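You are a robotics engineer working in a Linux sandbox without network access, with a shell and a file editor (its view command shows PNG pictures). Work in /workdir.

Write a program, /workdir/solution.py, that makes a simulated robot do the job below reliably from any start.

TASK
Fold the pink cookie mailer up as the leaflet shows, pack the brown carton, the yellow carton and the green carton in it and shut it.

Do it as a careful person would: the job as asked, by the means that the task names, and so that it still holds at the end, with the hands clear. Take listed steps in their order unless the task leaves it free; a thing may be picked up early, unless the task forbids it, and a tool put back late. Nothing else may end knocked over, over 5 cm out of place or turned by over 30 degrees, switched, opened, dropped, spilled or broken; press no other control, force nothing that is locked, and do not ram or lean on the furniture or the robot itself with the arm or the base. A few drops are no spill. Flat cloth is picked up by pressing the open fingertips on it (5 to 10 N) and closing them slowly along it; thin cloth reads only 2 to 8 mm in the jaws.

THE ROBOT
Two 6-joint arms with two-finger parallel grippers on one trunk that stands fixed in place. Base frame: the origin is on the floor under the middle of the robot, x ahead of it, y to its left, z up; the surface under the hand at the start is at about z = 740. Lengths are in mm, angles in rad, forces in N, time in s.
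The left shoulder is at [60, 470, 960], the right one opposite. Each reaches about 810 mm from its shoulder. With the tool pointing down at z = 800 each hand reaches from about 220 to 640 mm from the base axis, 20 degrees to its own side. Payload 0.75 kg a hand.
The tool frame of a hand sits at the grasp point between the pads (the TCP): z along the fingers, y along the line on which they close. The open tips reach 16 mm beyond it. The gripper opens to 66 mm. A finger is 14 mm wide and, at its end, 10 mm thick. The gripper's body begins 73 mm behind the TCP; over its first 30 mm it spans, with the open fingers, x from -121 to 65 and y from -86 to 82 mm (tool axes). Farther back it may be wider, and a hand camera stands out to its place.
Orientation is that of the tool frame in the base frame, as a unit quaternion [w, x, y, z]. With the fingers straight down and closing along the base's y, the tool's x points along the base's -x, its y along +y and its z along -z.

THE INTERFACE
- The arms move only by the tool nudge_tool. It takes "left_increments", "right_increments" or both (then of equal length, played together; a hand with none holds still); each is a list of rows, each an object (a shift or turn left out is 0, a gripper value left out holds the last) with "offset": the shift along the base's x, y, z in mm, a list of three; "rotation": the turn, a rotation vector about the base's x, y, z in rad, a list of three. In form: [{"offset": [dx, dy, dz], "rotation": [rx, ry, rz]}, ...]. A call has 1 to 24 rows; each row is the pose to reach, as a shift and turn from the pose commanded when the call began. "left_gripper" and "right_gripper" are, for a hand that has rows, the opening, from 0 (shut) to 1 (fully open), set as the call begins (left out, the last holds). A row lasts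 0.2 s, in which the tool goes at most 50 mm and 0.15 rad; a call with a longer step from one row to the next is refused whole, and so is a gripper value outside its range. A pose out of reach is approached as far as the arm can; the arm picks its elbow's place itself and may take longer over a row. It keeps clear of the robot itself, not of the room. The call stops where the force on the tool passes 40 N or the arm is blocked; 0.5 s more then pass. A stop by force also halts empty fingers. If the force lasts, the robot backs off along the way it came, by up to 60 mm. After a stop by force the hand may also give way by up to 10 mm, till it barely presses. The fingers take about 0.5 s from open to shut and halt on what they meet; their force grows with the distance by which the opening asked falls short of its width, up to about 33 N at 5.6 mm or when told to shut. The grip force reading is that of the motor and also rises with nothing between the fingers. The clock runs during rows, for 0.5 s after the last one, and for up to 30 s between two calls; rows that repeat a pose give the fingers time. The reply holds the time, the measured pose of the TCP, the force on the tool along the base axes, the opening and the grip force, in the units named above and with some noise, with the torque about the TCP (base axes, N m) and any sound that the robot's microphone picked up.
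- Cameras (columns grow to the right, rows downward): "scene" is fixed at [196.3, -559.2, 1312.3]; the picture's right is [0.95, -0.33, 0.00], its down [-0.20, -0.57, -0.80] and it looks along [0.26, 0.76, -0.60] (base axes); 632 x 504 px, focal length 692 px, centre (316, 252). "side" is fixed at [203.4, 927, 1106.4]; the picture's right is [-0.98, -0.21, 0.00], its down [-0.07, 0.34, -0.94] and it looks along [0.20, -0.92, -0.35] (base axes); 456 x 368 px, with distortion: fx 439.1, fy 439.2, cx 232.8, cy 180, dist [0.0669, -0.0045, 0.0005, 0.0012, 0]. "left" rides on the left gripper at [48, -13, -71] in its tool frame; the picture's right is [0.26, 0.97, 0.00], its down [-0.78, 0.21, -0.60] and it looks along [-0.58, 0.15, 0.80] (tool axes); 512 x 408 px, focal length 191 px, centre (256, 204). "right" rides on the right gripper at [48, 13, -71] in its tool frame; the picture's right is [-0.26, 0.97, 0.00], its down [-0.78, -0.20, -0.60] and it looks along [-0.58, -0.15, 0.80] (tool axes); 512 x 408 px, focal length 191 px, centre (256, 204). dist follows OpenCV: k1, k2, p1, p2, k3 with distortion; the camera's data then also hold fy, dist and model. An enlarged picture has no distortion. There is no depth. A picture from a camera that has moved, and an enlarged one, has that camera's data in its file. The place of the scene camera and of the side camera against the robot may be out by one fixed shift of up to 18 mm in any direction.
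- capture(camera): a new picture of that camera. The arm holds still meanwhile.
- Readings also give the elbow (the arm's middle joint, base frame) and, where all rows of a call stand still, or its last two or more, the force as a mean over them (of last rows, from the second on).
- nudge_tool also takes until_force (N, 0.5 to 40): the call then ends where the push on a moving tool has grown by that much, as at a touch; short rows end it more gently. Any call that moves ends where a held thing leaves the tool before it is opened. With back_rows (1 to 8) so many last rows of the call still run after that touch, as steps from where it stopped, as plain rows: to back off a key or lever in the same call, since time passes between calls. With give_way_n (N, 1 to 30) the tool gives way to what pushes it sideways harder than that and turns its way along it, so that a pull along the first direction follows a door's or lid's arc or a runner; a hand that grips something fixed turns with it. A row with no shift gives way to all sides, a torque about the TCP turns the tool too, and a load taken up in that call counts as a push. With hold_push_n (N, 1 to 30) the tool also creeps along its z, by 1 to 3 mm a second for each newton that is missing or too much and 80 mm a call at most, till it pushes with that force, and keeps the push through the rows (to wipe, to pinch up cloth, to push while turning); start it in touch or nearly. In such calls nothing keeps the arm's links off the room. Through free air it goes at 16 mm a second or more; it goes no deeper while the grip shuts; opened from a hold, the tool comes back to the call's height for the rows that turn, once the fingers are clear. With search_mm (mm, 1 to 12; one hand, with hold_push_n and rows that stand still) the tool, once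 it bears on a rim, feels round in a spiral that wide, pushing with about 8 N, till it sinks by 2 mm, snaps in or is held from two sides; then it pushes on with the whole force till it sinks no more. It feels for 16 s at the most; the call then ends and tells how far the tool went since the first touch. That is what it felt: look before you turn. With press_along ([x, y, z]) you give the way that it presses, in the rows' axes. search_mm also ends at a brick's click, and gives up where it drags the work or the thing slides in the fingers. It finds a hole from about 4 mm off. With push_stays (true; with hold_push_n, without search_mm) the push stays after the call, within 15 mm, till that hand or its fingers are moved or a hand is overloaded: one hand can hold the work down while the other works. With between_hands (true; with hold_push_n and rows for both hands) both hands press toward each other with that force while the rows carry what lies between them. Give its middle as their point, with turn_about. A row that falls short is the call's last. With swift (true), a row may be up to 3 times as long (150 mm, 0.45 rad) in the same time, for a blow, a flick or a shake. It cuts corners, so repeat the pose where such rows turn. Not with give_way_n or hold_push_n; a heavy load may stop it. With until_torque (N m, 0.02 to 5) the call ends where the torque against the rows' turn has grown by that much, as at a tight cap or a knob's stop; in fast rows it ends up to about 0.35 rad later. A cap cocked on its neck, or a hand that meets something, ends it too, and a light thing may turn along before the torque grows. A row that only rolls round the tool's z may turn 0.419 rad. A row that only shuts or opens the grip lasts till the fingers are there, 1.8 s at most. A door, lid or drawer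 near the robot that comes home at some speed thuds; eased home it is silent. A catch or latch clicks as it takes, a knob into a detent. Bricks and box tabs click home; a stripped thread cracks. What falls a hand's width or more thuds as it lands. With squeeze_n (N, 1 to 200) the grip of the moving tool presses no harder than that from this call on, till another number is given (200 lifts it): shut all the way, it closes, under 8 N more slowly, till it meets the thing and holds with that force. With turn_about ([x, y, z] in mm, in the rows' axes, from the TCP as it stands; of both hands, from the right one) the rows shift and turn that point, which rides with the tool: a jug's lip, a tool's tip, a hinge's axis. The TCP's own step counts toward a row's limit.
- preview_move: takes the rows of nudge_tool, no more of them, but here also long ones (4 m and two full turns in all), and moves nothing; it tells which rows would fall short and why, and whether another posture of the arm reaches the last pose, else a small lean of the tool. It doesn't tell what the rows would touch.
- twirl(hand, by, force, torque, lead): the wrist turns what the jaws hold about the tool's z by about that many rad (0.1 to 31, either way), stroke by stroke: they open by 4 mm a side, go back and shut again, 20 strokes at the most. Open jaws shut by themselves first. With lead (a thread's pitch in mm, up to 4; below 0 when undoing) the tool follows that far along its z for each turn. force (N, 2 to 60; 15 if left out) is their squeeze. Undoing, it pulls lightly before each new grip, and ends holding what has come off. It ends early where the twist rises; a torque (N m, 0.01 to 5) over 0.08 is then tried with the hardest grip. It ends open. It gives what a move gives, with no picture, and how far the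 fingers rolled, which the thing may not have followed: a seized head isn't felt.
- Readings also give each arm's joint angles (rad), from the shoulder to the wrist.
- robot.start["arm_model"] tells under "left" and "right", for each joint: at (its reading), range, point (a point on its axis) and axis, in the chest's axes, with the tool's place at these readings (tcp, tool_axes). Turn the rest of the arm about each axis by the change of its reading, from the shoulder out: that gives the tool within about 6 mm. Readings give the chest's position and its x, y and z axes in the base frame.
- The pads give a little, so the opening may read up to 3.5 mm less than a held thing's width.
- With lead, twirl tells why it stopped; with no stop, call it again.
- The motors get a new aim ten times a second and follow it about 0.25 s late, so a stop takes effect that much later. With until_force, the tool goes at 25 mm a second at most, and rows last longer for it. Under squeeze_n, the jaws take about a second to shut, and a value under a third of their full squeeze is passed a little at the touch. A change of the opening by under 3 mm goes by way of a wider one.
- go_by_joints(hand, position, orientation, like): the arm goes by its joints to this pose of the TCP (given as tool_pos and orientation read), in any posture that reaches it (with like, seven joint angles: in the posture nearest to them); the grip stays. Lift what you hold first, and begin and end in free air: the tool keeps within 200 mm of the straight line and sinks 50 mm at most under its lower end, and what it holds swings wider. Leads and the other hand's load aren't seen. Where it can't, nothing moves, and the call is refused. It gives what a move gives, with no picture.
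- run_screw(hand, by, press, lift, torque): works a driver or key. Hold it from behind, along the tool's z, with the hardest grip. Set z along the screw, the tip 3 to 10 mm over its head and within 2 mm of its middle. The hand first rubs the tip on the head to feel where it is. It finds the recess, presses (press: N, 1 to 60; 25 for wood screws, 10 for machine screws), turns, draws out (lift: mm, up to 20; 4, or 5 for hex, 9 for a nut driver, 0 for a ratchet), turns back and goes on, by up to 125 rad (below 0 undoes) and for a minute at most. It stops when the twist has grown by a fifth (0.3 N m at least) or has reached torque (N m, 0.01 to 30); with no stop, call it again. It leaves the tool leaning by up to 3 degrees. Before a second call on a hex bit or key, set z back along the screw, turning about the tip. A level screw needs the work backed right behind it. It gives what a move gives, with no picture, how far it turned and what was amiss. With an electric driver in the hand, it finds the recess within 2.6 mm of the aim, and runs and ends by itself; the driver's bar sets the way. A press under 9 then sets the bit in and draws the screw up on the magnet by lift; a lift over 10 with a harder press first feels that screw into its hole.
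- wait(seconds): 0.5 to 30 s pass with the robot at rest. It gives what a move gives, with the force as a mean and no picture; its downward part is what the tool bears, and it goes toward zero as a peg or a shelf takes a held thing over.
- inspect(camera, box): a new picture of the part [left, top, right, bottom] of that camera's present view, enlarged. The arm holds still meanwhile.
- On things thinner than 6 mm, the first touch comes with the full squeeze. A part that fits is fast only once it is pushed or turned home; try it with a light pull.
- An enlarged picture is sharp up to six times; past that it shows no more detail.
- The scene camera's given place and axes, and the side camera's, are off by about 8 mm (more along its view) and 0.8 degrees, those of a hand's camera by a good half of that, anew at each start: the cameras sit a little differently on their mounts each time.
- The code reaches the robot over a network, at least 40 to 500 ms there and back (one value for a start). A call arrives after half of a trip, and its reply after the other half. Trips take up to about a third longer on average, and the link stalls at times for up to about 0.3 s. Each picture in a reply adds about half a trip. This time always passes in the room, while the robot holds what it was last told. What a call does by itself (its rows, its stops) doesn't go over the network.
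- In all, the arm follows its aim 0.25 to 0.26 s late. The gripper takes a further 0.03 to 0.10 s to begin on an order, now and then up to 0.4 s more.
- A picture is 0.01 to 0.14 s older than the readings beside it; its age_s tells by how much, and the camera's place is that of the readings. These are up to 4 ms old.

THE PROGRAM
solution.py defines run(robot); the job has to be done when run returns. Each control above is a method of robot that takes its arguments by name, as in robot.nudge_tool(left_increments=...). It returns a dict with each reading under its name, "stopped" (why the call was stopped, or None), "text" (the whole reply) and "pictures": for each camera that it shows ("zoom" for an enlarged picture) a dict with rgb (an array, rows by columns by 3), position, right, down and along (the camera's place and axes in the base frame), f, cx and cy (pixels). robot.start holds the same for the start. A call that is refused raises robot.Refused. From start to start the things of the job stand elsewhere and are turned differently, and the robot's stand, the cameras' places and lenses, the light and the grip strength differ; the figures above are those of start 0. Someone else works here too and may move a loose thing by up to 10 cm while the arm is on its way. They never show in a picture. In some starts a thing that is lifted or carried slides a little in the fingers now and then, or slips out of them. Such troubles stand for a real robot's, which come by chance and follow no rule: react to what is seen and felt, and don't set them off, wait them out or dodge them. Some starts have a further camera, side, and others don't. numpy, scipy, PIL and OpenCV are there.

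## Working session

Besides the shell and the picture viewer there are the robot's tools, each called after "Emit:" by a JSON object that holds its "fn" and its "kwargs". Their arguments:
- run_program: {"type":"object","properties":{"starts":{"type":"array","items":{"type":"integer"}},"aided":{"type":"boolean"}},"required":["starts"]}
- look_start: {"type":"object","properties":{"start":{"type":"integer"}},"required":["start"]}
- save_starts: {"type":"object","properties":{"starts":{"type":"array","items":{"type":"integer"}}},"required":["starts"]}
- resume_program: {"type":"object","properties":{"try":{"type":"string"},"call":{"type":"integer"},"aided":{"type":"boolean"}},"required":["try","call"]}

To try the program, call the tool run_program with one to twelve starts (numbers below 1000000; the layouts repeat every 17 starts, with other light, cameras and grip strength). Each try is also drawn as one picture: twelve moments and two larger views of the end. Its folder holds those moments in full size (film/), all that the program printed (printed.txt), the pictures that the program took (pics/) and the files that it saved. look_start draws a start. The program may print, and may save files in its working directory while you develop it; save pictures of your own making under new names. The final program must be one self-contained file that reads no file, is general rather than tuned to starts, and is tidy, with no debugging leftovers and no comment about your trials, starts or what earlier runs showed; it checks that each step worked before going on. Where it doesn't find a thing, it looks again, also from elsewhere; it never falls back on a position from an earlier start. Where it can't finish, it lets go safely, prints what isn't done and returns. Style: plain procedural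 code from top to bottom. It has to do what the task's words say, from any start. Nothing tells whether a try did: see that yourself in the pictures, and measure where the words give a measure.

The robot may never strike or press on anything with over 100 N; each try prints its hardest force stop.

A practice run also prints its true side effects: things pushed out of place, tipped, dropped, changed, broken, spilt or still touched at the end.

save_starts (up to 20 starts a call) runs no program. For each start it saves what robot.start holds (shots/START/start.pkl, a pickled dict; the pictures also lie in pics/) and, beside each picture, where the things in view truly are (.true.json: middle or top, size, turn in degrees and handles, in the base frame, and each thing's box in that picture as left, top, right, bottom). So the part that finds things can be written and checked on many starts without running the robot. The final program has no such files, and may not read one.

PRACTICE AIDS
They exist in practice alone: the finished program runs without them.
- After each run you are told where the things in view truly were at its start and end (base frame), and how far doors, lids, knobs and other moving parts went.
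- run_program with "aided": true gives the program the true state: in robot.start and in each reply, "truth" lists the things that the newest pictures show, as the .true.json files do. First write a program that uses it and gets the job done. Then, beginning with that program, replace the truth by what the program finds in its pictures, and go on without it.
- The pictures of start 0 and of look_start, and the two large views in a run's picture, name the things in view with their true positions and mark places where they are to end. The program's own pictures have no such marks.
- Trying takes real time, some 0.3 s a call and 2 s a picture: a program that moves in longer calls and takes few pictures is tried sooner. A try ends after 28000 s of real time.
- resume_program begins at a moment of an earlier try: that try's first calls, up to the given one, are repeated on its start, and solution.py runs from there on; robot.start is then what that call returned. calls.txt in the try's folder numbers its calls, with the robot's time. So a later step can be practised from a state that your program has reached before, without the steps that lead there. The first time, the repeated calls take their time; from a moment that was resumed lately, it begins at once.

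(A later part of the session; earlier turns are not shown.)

```bash
cd /workdir && ./mk.sh 0 105_start8/state_281.pkl && cat f/dev.py f/p8_run.py f/p6_pack.py f/p7_shut.py
```

```text
# ================= DEV =================
MAXTRY = 3
import pickle, sys, time, traceback
np.set_printoptions(precision=1, suppress=True, linewidth=200)
D = SimpleNamespace(n=0, T={}, pics=0, looks=[], step='', seen={}, off=None, calls=[], fmax=0, dev=[], cpu=0, t0=time.time())
TN = {'front': 'front wall', 'back': 'back wall', 'lid': 'lid', 'tuck': 'tuck flap'}
for _h in HANDS:
    TN.update({f'{_h} {a}': f'{_h} {b}' for a, b in (('front ear', 'front ear'), ('back ear', 'back ear'), ('wing', 'lid wing'), ('outer', 'outer wall'), ('top', 'wall top'), ('inner', 'inner wall'))})
def short(k): return ''.join(w[0] for w in k.split()) if ' ' in k else k
def note(reply):
    for x in reply.get('truth') or []: D.T[x['name'].replace('pink cookie mailer ', '')] = dict(x, n=D.pics)
_call = call
def call(control, **arguments):
    D.n += 1
    r = _call(control, **arguments)
    if r.get('pictures'): D.pics += 1; note(r)
    if arguments.get('squeeze_n') == 15 and D.step.startswith('pack'): job.taken = (read_joints('right'), camera_now('right')['position'], camera_axes(camera_now('right')), {k: v.copy() for k, v in job.cartons.items()})
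    if 'left_tool_pos' in r:
        f = sys._getframe(1); names = []
        while f and len(names) < 7: names.append(f'{f.f_code.co_name}:{f.f_lineno}'); f = f.f_back
        names = [x for x in names if x.split(':')[0] not in ('send', 'play', 'move', 'move_both', 'set_grip', 'swing', 'move_held', 'attempt', '_attempt', 'run', '_run')]
        x = ' | '.join(l for l in r['text'].split('\n') if l and not l.startswith(('t:', 'left_', 'right_', 'chest', 'left joints', 'right joints', 'stops so')))
        s = f'{D.n} t{r["t"]:.0f} {"<".join(names[:2])} '
        if hasattr(job, 'origin'):
            for h in HANDS:
                if h + '_increments' in arguments:
                    s += f'{h[0]} tip{where(h)} err{(measured(h)[0] - arms[h].aim[0]) @ job.axes} F{np.array(r[h + "_contact_force"]) @ job.axes} w{width(h)} '
        D.calls.append(s + x[:200])
        if not VISION and names[0].split(':')[0] in ('click_side', 'press_side', 'roll_side', 'roll_side_again') and D.step.startswith('shut_side'):
            h = D.step.split()[1]; w = width(h); n0 = D.pics
            if h + '_increments' in arguments and (names[0][0] != 'r' and arms[h].aim[0][2] < 830 or arms[h].aim[0][2] < 780 and w > 45):
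                picture(h); g = lambda k: f'{D.T[k]["now"]:.0f}' if k in D.T and D.T[k]['n'] > n0 else '?'
                D.click = getattr(D, 'click', '') + f' {w:.0f}:{g(h + " wall top")}/{g(h + " inner wall")}' + '!' * ('click' in r['text']) + (f'(b{g("back wall")} f{g("front wall")})' if names[0][0] == 'r' else '')
                D.calls.append('      ' + D.click[-30:])
        if not VISION and names[0].split(':')[0] in ('tip_over', 'right_back_wall'):
            n0 = D.pics; picture('scene'); D.calls.append('      ' + ' '.join(f'{short(k)}={D.T[t]["now"]:.0f}' for k, t in TN.items() if t in D.T and D.T[t]['n'] > n0 and abs(D.T[t]['now']) > 2.5) + f' {true_frame()} z{D.T["pink cookie mailer"]["centre"][2]} {frame()}')
        if r['stopped'] and 'left the tool' not in r['stopped'] or 'out of reach' in x: print('   STOP', s[:60], x[x.find('reach') + 36:][:90] if 'reach' in x else '')
    return r
_picture = picture
def picture(name, points=None):
    v = _picture(name, points)
    if v: v['index'] = D.pics
    return v
def true_xy(c, yaw):
    o, p, a = D.off
    return vec(*(p + rz(a)[:2, :2] @ (vec(*c[:2]) - o)), yaw + a)
def true_frame():
    m = D.T['pink cookie mailer']; p = true_xy(m['centre'], m['yaw'] + 90); p[2] = wrap(p[2]); return p
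def record(kind, views, **more):
    D.looks.append(dict(kind=kind, step=D.step, n=D.n, caller=[f.name for f in traceback.extract_stack()[-6:-2]], views=[{k: v for k, v in w.items() if k not in ('rgb', 'pink', 'hidden', 'card', 'coarse', 'tones') and not k.startswith('_')} for w in views],
        frame=frame(), angles=dict(job.angles), changed=set(job.changed), cartons={k: v.copy() for k, v in job.cartons.items()}, T=dict(D.T), off=D.off,
        hands={h: (*measured(h), width(h), read_joints(h)) for h in HANDS}, **more))
def fresh(name, views): return name in D.T and views and D.T[name]['n'] >= min(v['index'] for v in views)
def state():
    return ' '.join(f'{short(k)}={a:.0f}' for k, a in job.angles.items() if abs(a) > 2.5) + f' {frame()}'
def news():
    old = getattr(D, 'told', {}); new = {k: a for k, a in job.angles.items() if abs(a - old.get(k, 0)) > 3}; D.told = {**old, **new}
    return ' '.join(f'{short(k)}={a:.0f}' for k, a in new.items()) + ' ' + str(frame().round().astype(int))
_track, _search_carton, _best_place, _confirm, _release_carton = track, search_carton, best_place, confirm, release_carton
def track(views):
    record('track', views, quick=False); t0 = time.process_time()
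    ok = _track(views); bad = []; D.cpu += time.process_time() - t0
    if fresh('pink cookie mailer', views):
        p = true_frame(); d = frame() - p; D.dev.append(d); d = d - np.median(D.dev, 0); D.calls.append(f'      true {p}')
        if norm(d[:2]) + 2 * abs(d[2]) > 12:
            bad.append(f'pose {frame()}/{p}')
            if not VISION and norm(d[:2]) + 2 * abs(d[2]) > 20: set_frame(*p); bad.append('FIX')
        for k, t in TN.items():
            if fresh(t, views) and abs(job.angles[k] - D.T[t]['now']) > 9:
                bad.append(f'{short(k)} {job.angles[k]:.0f}/{D.T[t]["now"]:.0f}')
                if not VISION and abs(job.angles[k] - D.T[t]['now']) > 15: job.angles[k] = D.T[t]['now']; bad.append('FIX')
        D.calls.append('      TRUE ' + ' '.join(f'{short(k)}={D.T[t]["now"]:.0f}' for k, t in TN.items() if fresh(t, views) and abs(D.T[t]['now']) > 2.5))
    if bad or not ok: print(f'   {D.n} track {ok}', *bad)
    D.calls.append('      ' + state())
    return ok
def best_place(views, shape):
    if sys._getframe(1).f_code.co_name == 'confirm': record('confirm', views)
    return _best_place(views, shape)
def release_carton(opening):
    if opening < 50:
        v = picture('right'); record('held', [v], taken=getattr(job, 'taken', None)); c = D.step.split()[1] + ' carton'
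        if fresh(c, [v]):
            t = D.T[c]; q = true_xy(t['centre'], t['yaw'] + 90)
            print(f'   {D.n} held {to_mailer(vec(*q[:2], t["centre"][2]))} tilt {t["tilt"]} tip {where("right")} w{width("right")}')
    _release_carton(opening)
def search_carton(views, c):
    record('cartons', views, colours=[c])
    p = _search_carton(views, c)
    if fresh(c + ' carton', views) and D.off:
        t = D.T[c + ' carton']; q = true_xy(t['centre'], t['yaw'] + 90)
        bad = p is None or norm(p[:2] - q[:2]) > 12 or abs(wrap(p[2] - q[2], 180)) > 10
        if bad or t['tilt'] > 3: print(f'   {D.n} {c} seen {p} true {q} z {t["centre"][2]} tilt {t["tilt"]}')
        if bad and not VISION: return q
    return p
_calibrate = calibrate
def calibrate():
    _calibrate(); m = D.T.get('pink cookie mailer')
    if m: D.off = (vec(*m['centre'][:2]), frame()[:2], wrap(job.yaw - m['yaw'] - 90))
    print('cal', D.n, job.reading['t'], frame(), job.trusted[2:], *(('off', D.off[1] - D.off[0], round(D.off[2], 1)) if m else ()))
def dump():
    pickle.dump(dict(looks=D.looks, arms=arms, cameras={k: {a: b for a, b in v.items() if a != 'rgb'} for k, v in job.cameras.items()}), open('looks.pkl', 'wb')); open('trace.txt', 'w').write('\n'.join(D.calls) + '\n')
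_attempt = attempt
def attempt(step, *a):
    D.step = step.__name__ + ''.join(' ' + str(x) for x in a)
    pickle.dump((dict((k, v) for k, v in vars(job).items() if k not in ('robot', 'reading')), arms, {k: v for k, v in vars(D).items() if k not in ('looks', 'calls', 'resumed')}), open(f'state_{D.n}.pkl', 'wb'))
    if step not in (set_aside, calibrate): print(f'{D.n} t{job.reading["t"]:.0f} {news()} > {D.step.replace("raise_front_and_back", "rfb")}')
    D.calls.append('==== ' + D.step); D.seen[D.step] = D.seen.get(D.step, 0) + 1
    if STOP and D.step.startswith(STOP) or D.seen[D.step] > (2 if step is shut_side else MAXTRY): raise SystemExit
    _attempt(step, *a)
    if getattr(D, 'click', ''): print('  ', D.click); D.click = ''
_set_up = set_up
def set_up(robot):
    D.pick = int(abs(robot.start['left_tool_pos'][0] * 10 + robot.start['right_tool_pos'][1] * 10))
    if not RESUME: note(robot.start); _set_up(robot)
    else: job.robot, job.reading = robot, robot.start
    exec(VARY, globals())
_next_step = next_step
def next_step():
    if RESUME and not hasattr(D, 'resumed'):
        j, a, d = pickle.load(open(RESUME, 'rb')); vars(job).update(j); arms.update(a); vars(D).update(d); D.resumed = True; D.pics = 0; D.seen = {}; D.t0 = time.time()
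        for t in D.T.values(): t['n'] = -1
    return _next_step()
VARY = """
pass
"""
_run = run
def run(robot):
    try: _run(robot)
    except SystemExit: pass
    except Exception: print(traceback.format_exc()[-900:])
    print(f'END {D.n} t{job.reading["t"]:.0f} real {time.strftime("%H:%M", time.gmtime(D.t0))}+{time.time() - D.t0:.0f} pics {D.pics} cpu {D.cpu:.0f} | {state() if hasattr(job, "origin") else ""}'); dump()


# ---------------------------------------------------------------- the job

TRIES = 5


def let_go():
    """Stops pressing, opens the fingers a little, and draws both hands back and up."""
    job.carrying = False
    for hand in HANDS:
        try:
            move(hand, shifted(arms[hand].aim), grip=min(OPEN, width(hand) + 22), squeeze_n=200)
            if arms[hand].aim[0][2] < TABLE + 230:
                move(hand, shifted(arms[hand].aim, back=50), 12)
                move(hand, shifted(arms[hand].aim, v=SIDE[hand] * 60, z=TABLE + 250 - arms[hand].aim[0][2]), 20)
        except Trouble as trouble:
            print(f"the {hand} hand couldn't draw back: {trouble}")


def next_step():
    """The step that is needed next, with its arguments; None once the job is done."""
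    if not job.trusted:
        return (calibrate,)
    if tuck_is_in():
        return None if lid_is_shut() else (press_lid,)
    if all(side_is_shut(hand) for hand in HANDS):
        for colour, slot in zip(COLOURS, SLOTS):
            if colour not in job.packed:
                return pack, colour, slot
        for hand in HANDS:
            if not (tuck_is_folded() and wing_is_folded(hand)):
                return fold_flaps, hand
        return (lead_tuck_in,) if lid_slope() < 76 else (lower_lid,)
    if job.angles["back"] < 20 and in_the_way():
        return set_aside, *in_the_way()
    if job.angles["back"] < 20 and distance_from(SCOOPING_PLACE) > (45 if front_is_started() else 25):
        return (slide_blank,)
    if job.angles["back"] < 55:
        return (raise_front_and_back,)
    if job.angles["front"] < 74:
        return (crease_front,)
    for hand in HANDS:
        if not (side_is_shut(hand) or ear_is_in(hand, "back") and ear_is_in(hand, "front")):
            return fold_ears, hand
    return shut_side, "right" if side_is_shut("left") else "left"


def look_after(step):
    if not job.trusted:
        return
    if step not in (calibrate, set_aside):
        look()
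    if step in (calibrate, set_aside, slide_blank, pack) or step is shut_side and all(map(side_is_shut, HANDS)):
        find_cartons()


def attempt(step, *arguments):
    """Takes a step, and looks at what it has done."""
    try:
        step(*arguments)
    except Trouble as trouble:
        print(f"{step.__name__}: {trouble}")
        let_go()
    for tries_left in (2, 1, 0):
        try:
            return look_after(step)
        except Trouble as trouble:
            need(tries_left, trouble)
            let_go()


def run(robot):
    set_up(robot)
    job.carrying, job.cartons, job.trusted = False, {}, []
    set_frame(*HOME)
    job.angles, job.changed = {name: 0.0 for name in PANELS if name != "floor"}, set()
    tries = collections.Counter()
    try:
        for step in iter(next_step, None):
            tries[step] += 1
            need(tries[step] <= TRIES, f"{step[0].__name__} didn't work in {TRIES} tries")
            attempt(*step)
        print("The mailer is folded, packed and shut.")
        swing({hand: parked(hand) for hand in HANDS})
    except Trouble as trouble:
        print("The job isn't done:", trouble)
        let_go()


# ---------------------------------------------------------------- the cartons

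SLOTS = (45.5, -45.5, 0)
PACKING_PITCH = -18
GRASP_HEIGHT = 15
GRASP_OPENING = 56
ROW = (290, 380, 470, 560)
HAND_LANE = vec((345, -100), (545, -100), (545, -205), (345, -205))


def work_area():
    """For each cell of the table's grid, its distance from where the mailer and the low hands will pass."""
    grid = table_grid(5)
    free = np.ones(grid.shape[:2], np.uint8)
    outlines = [HAND_LANE]
    stops = [frame(), SCOOPING_PLACE, *REARING_WAY, WAY_HOME, HOME]
    for leg, (start, end) in enumerate(zip(stops, stops[1:])):
        for x, y, yaw in np.linspace(start, start + np.r_[end[:2] - start[:2], wrap(end[2] - start[2])], 12):
            outlines += [np.array(panel[3]) @ rz(yaw)[:2, :2].T + (x, y) for name, panel in PANELS.items()
                         if leg < 3 or name.split()[-1] in ("floor", "outer", "top", "inner")]
    for outline in outlines:
        cv2.fillPoly(free, [np.round((outline - grid[0, 0, :2]) / 5).astype(np.int32)], 0)
    return 5 * cv2.distanceTransform(free, cv2.DIST_L2, 5)


def gap_to(area, pose):
    columns, rows = np.round((carton_points(pose)[:, :2] - table_grid(5)[0, 0, :2]) / 5).astype(int).T
    return area[rows, columns].min()


def in_the_way():
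    area = work_area()
    return sorted((c for c in COLOURS if gap_to(area, job.cartons[c]) < 14), key=lambda c: job.cartons[c][1])


def obstacles_for(colour):
    return np.vstack([mailer_points()] + [carton_points(job.cartons[c]) for c in COLOURS if c != colour])


def over_carton(pose, turn, pitch, lean=0):
    axes = rz(pose[2] + turn) @ rx(lean) @ tool_axes("right", pitch, 0, -180)
    return vec(*pose[:2], TABLE + GRASP_HEIGHT) - axes @ TIP, axes, ZERO


def best_grasp(pose, obstacles, pitches, leans=(0,)):
    """The (turn, pitch, lean) that suits best to take a carton at a pose; None if none does."""
    found = []
    for turn, pitch, lean in itertools.product((0, 180), pitches, leans):
        grasp = over_carton(pose, turn, pitch, lean)
        postures = [posture("right", *w[:2]) for w in (grasp, shifted(grasp, z=70), shifted(grasp, z=25, back=110))]
        if all(q is not None and q[1] < 1.16 and q[4] > 0.3 and abs(q[5]) < 2.9 for q in postures):
            gap = min(room("right", shifted(grasp, back=back), GRASP_OPENING, obstacles) for back in (0, 25, 110))
            strain = max(0, 0.6 - min(q[4] for q in postures)) + max(0, max(q[2] for q in postures) - 2.6)
            if gap > 3:
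                found.append((abs(lean) + abs(pitch) / 4 + 40 * strain - min(gap, 20), (turn, pitch, lean)))
    return min(found)[1] if found else None


def take_carton(colour, way):
    """Picks a carton up in one of the ways that best_grasp tells."""
    hand, grasp = "right", over_carton(job.cartons[colour], *way)
    swing({hand: shifted(grasp, z=25, back=110), "left": parked("left")}, {hand: OPEN})
    move(hand, shifted(grasp, back=110), free=True)
    grasp = over_carton(look_at_carton(colour), *way)
    move(hand, shifted(grasp, back=25), 20, grip=GRASP_OPENING, free=True)
    settle(hand)
    move(hand, grasp, 8)
    need(norm(measured(hand)[0] - grasp[0]) < 7, f"a finger has met the {colour} carton")
    set_grip(hand, 0, squeeze_n=15)
    set_grip(hand, 0)
    need(23 < width(hand) < 44, f"the {colour} carton isn't in the fingers")
    job.carrying = True
    move(hand, shifted(grasp, z=70), 20)


def release_carton(opening):
    need(width("right") > 23, "the carton has slipped from the fingers")
    job.carrying = False
    set_grip("right", opening, squeeze_n=200)


def free_spot(colour, pitch):
    """A pose out of the way at which a carton can be set down and later be taken for packing."""
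    obstacles, now, area = obstacles_for(colour), job.cartons[colour], work_area()
    others = np.vstack([carton_points(job.cartons[c]) for c in COLOURS if c != colour])[:, :2]
    spots = [vec(x, y, 0) for x in range(290, 575, 10) for y in range(-250, -150, 10)]
    for pose in sorted(spots, key=lambda pose: norm(pose[:2] - now[:2]) / 4 + pose[1] + 150 * (pose[0] not in ROW)):
        beside = (np.abs(others - pose[:2]) - (CARTON[:2] / 2 + (14, 34))).max(1).min()
        if beside > 0 and gap_to(area, pose) > 19 and best_grasp(pose, obstacles, [PACKING_PITCH]):
            way = best_grasp(pose, obstacles, [pitch])
            if way:
                return over_carton(pose, *way), pose
    return None


def set_aside(*colours):
    """Moves the first of these cartons for which there is a grasp and a free spot."""
    for colour in colours:
        way = best_grasp(job.cartons[colour], obstacles_for(colour), (0, -18, 18, -30, 30), (0, -8, 8, -15, 15))
        found = way and free_spot(colour, way[1])
        if found:
            break
    need(found, "there is no way to set a carton aside")
    take_carton(colour, way)
    down, job.cartons[colour] = found
    swing({"right": shifted(down, z=70)})
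    move("right", shifted(down, z=12), 15, free=True)
    move("right", shifted(down, z=1), 5)
    release_carton(GRASP_OPENING)
    move("right", [shifted(down, back=45), shifted(down, back=45, z=90)], 25, free=True)


def pack(colour, slot):
    hand = "right"
    way = best_grasp(job.cartons[colour], obstacles_for(colour), [PACKING_PITCH])
    if not way:
        return set_aside(colour)

    def over_slot(z, v=slot):
        return spot((4, v, z), tool_axes(hand, PACKING_PITCH, 0, -180))

    q = posture(hand, *over_slot(28)[:2])
    if q is None or q[1] > 1.18:
        hold_side("left", CLOSING_PLACE)
        return free_side("left")
    take_carton(colour, way)
    place, axes, _ = arms[hand].aim
    move(hand, (vec(place[0], min(place[1], job.origin[1] - 280), TABLE + 100), axes, ZERO), 25)
    swing({hand: over_slot(105, -280)})
    move(hand, over_slot(100), 25)
    look(["left"])
    move(hand, over_slot(84), 10, free=True)
    settle(hand)
    move(hand, over_slot(28 if slot else 32), 8)
    release_carton(46)
    job.cartons[colour] = vec(*to_base((4, slot, 0))[:2], job.yaw)
    move(hand, over_slot(70), 10)
    move(hand, [over_slot(115), over_slot(150, -200)], 25, free=True)


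# ---------------------------------------------------------------- tuck flap, wings and lid

def hold_side(hand, place):
    """Grips a finished side wall and brings the mailer to a place by it."""
    def grasp():
        return spot((-24, SIDE[hand] * 89.7, 38), tool_axes(hand, -8, 0, -180))

    swing({hand: shifted(grasp(), u=-10, v=SIDE[hand] * 70, z=20, back=70)}, {hand: 36})
    move(hand, shifted(grasp(), back=70), free=True)
    confirm(hand)
    move(hand, shifted(grasp(), back=30), 15, free=True)
    settle(hand)
    move(hand, grasp(), 8, free=True)
    move(hand, pressing(grasp(), 8), grip=0)
    need(5 < width(hand) < 12, "the side wall isn't in the fingers")
    if distance_from(place) > 8:
        carry(hand, place, grasp)
        move(hand, pressing(grasp(), 8))
    look([OTHER[hand]])


def free_side(hand):
    move(hand, shifted(arms[hand].aim), grip=34)
    move(hand, shifted(arms[hand].aim, back=80), 15, free=True)
    move(hand, shifted(arms[hand].aim, v=SIDE[hand] * 70, z=40), free=True)


def lid_frame(back, lid):
    """The middle of the lid's crease, and axes with x out of the lid's outer face and z along the lid."""
    return vec(51.4 + 58 * cos(back), 0, CARD / 2 + 58 * sin(back)), ry(90 - back - lid)


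def fold_tuck(hand):
    """Pinches the tuck flap from the side and bends it so that it rests at a good half of square."""
    back, lid, start, top = job.angles["back"], job.angles["lid"], job.angles["tuck"], 100

    def pinch(angle):
        crease, axes = lid_frame(back - (angle - start) / 25, lid - (angle - start) / 12)
        flap = axes @ ry(-angle)
        target = crease + axes @ vec(0, 0, 99.4) + flap @ vec(0, SIDE[hand] * 56, 31)
        return spot(target, flap @ tool_axes(hand, 0, 80, 90))

    swing({hand: shifted(pinch(start), v=SIDE[hand] * 70)}, {hand: 50})
    move(hand, pinch(start), 12, free=True)
    settle(hand)
    set_grip(hand, 0)
    need(holds_card(hand), "the tuck flap isn't in the fingers")
    move(hand, [pinch(angle) for angle in np.linspace(start, top, 9)], 10)
    move(hand, [pinch(angle) for angle in np.linspace(top, 0.56 * top, 5)], 12)
    set_grip(hand, 30)
    move(hand, shifted(arms[hand].aim, v=SIDE[hand] * 70), 14, free=True)
    expect({"tuck": 54})


def fold_wing(hand):
    """Sweeps a wing round with one finger and pinches it nearly flat against the lid."""
    crease, lid = lid_frame(job.angles["back"], job.angles["lid"])
    axes, gap = lid @ tool_axes(hand, 0, 62, 90), 9

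    def pad(ahead, v, opening=OPEN):
        point = vec(0, -np.sign(axes[0, 1]) * opening / 2, 14)
        return spot(crease + lid @ vec(-ahead, SIDE[hand] * v, 42), axes, point)

    pinched = pad(gap, 54, gap + 1.5)
    swing({hand: shifted(pad(-10, 185), z=90)}, {hand: OPEN})
    move(hand, [pad(-22, 160), pad(-22, 114)], 18, free=True)
    move(hand, [pad(10, 112), pad(25, 103), pad(33, 90), pad(32, 74), pad(23, 56)], 7)
    move(hand, line(pad(23, 56), pinched, count=3), 50, grip=gap + 1.5)
    move(hand, line(pinched, pad(33, 60), count=3), 50, grip=OPEN)
    move(hand, [pad(33, 90), pad(30, 170)], 12)
    expect({hand + " wing": 94})


def tuck_is_folded():
    return job.angles["tuck"] > 42


def wing_is_folded(hand):
    return job.angles[hand + " wing"] > 86


def fold_flaps(hand):
    hold_side(OTHER[hand], HOME if hand == "left" else CLOSING_PLACE)
    if not tuck_is_folded():
        fold_tuck(hand)
        look([hand])
    if not wing_is_folded(hand):
        fold_wing(hand)
    free_side(OTHER[hand])


def lid_slope():
    """The lid's angle over the open top: 0 when shut."""
    return 180 - job.angles["back"] - job.angles["lid"]


def on_lid(slope, back, along):
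    """A point of the lid's middle line, and the lid's outward normal."""
    crease = vec(51.4 + 58 * cos(back), 0, 59.3)
    return crease + along * vec(-cos(slope), 0, sin(slope)), vec(sin(slope), 0, cos(slope))


def before_front(hand, gap=0):
    return spot((-63 - gap, SIDE[hand] * 12, 34), rz(SIDE[hand] * 18) @ tool_axes(hand, 0, 62, -90))


def lower_lid():
    """Creases the lid till it stands half open by itself; the left hand keeps the box from sliding."""
    hand, other, low = "right", "left", 33
    start, back = lid_slope(), job.angles["back"]
    axes = rz(22) @ tool_axes(hand, 0, 54, -90)

    def finger(slope, gap=0):
        point, normal = on_lid(slope, np.interp(slope, (60, max(start, 61)), (90, back)), 78)
        push = 0 if gap else np.interp(slope, (30, 95), (2, 0))
        return spot(point + normal * (CARD / 2 + gap), axes, tip_corner(axes, vec(-1, 0, -1)), -normal * push)

    swing({other: shifted(before_front(other, 8), v=110, z=70), hand: shifted(finger(start, 14), v=-120, z=40)},
          {hand: 0, other: 0})
    move(other, before_front(other, 8), free=True)
    confirm(hand)
    move(other, before_front(other), 8, free=True)
    move(hand, finger(start, 14), 25, free=True)
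    move(hand, [finger(slope) for slope in np.linspace(start, low, 9)], 7)
    move(hand, [finger(45), finger(60), finger(80, 14), shifted(finger(80, 14), v=-120, z=40)], 14)
    move(other, [before_front(other, 8), shifted(before_front(other, 8), v=110, z=70)], free=True)
    expect({"lid": 26, "back": 87})


def tuck_is_in():
    return lid_slope() < 35 and job.angles["tuck"] > 75


def lead_tuck_in():
    """One finger on the tuck flap bends it and draws the lid down till the flap is behind the front wall."""
    hand, other, lever = "left", "right", 33
    start, bend, back = lid_slope(), job.angles["tuck"], job.angles["back"]
    axes, rear_axes = rz(22) @ tool_axes(hand, 0, 63, -90), rz(26) @ tool_axes(other, 0, 53, -90)
    rear_corner = tip_corner(rear_axes, vec(-1, 0, -1))

    def finger(slope, tuck, gap=0):
        crease, _ = on_lid(slope, np.interp(tuck, (bend, bend + 35), (back, 88)), 99.4)
        along, normal = vec(-cos(tuck - slope), 0, -sin(tuck - slope)), vec(-sin(tuck - slope), 0, cos(tuck - slope))
        push = np.clip(tuck - bend, 0, 0.42 * tuck) * 4.4 / lever
        return spot(crease + along * lever + normal * (CARD / 2 + gap), axes, tip_corner(axes, vec(1, 0, -1)),
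                    -normal * push)

    def behind(gap):
        return spot((54.5 + gap, -18, 22), rear_axes, rear_corner)

    swing({other: shifted(behind(25), u=-20, v=-140, z=100), hand: shifted(finger(start, bend, 18), v=90, z=40)},
          {hand: 0, other: 0})
    move_both({other: [shifted(behind(25), z=60), behind(25)], hand: finger(start, bend, 18)}, 25, free=True)
    confirm(hand)
    move(other, behind(0), 8, free=True)
    stop = behind(0)
    settle(hand)
    move(hand, finger(start, bend), 6)
    for slope, tuck in (((start + 41) / 2, bend + 2), (41, bend + 5), (39, max(72, bend + 8)), (38, 88), (37, 101),
                        (29, 101), (22, 100)):
        brace = job.axes @ vec(-max(0, tuck - 60) / 8, 0, 0)
        play({hand: line(arms[hand].aim, finger(slope, tuck), 6), other: [(*stop[:2], brace)]})
        given = where(other, rear_corner)[0] - 54.5
        if tuck > 70 and given > 0:
            set_frame(*to_base((given, 0, 0))[:2], job.yaw)
    last = arms[hand].aim
    play({hand: line(last, shifted(last, u=-17), count=6), other: line(arms[other].aim, stop, count=6)})
    move(hand, shifted(last, u=-25, z=17), 6)
    move_both({other: [behind(12), shifted(behind(12), v=-120, z=70)], hand: shifted(last, u=-20, v=60, z=90)}, 25)
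    expect({"lid": 70, "tuck": 90, "back": 88})


def lid_is_shut():
    return lid_slope() < 6 and job.angles["tuck"] > 75


def press_lid():
    hand = "left"
    axes = rz(22) @ tool_axes(hand, 0, 63, -90)

    def finger(z, press=0):
        return spot((-24, 0, z), axes, tip_corner(axes, vec(1, 0, -1)), -press * UP)

    above = 75 + 76 * math.tan(math.radians(np.clip(lid_slope(), 0, 40)))
    swing({hand: shifted(finger(above + 30), v=60)}, {hand: 0})
    move(hand, finger(above), free=True)
    confirm(hand)
    move(hand, [finger(75, 3), finger(60, 4)], 5)
    move(hand, finger(58, 9), 5)
    move(hand, [finger(68), finger(100)], 5)
    move(hand, shifted(finger(140), v=90), free=True)
    expect({"lid": 91, "tuck": 88, "back": 89})
```

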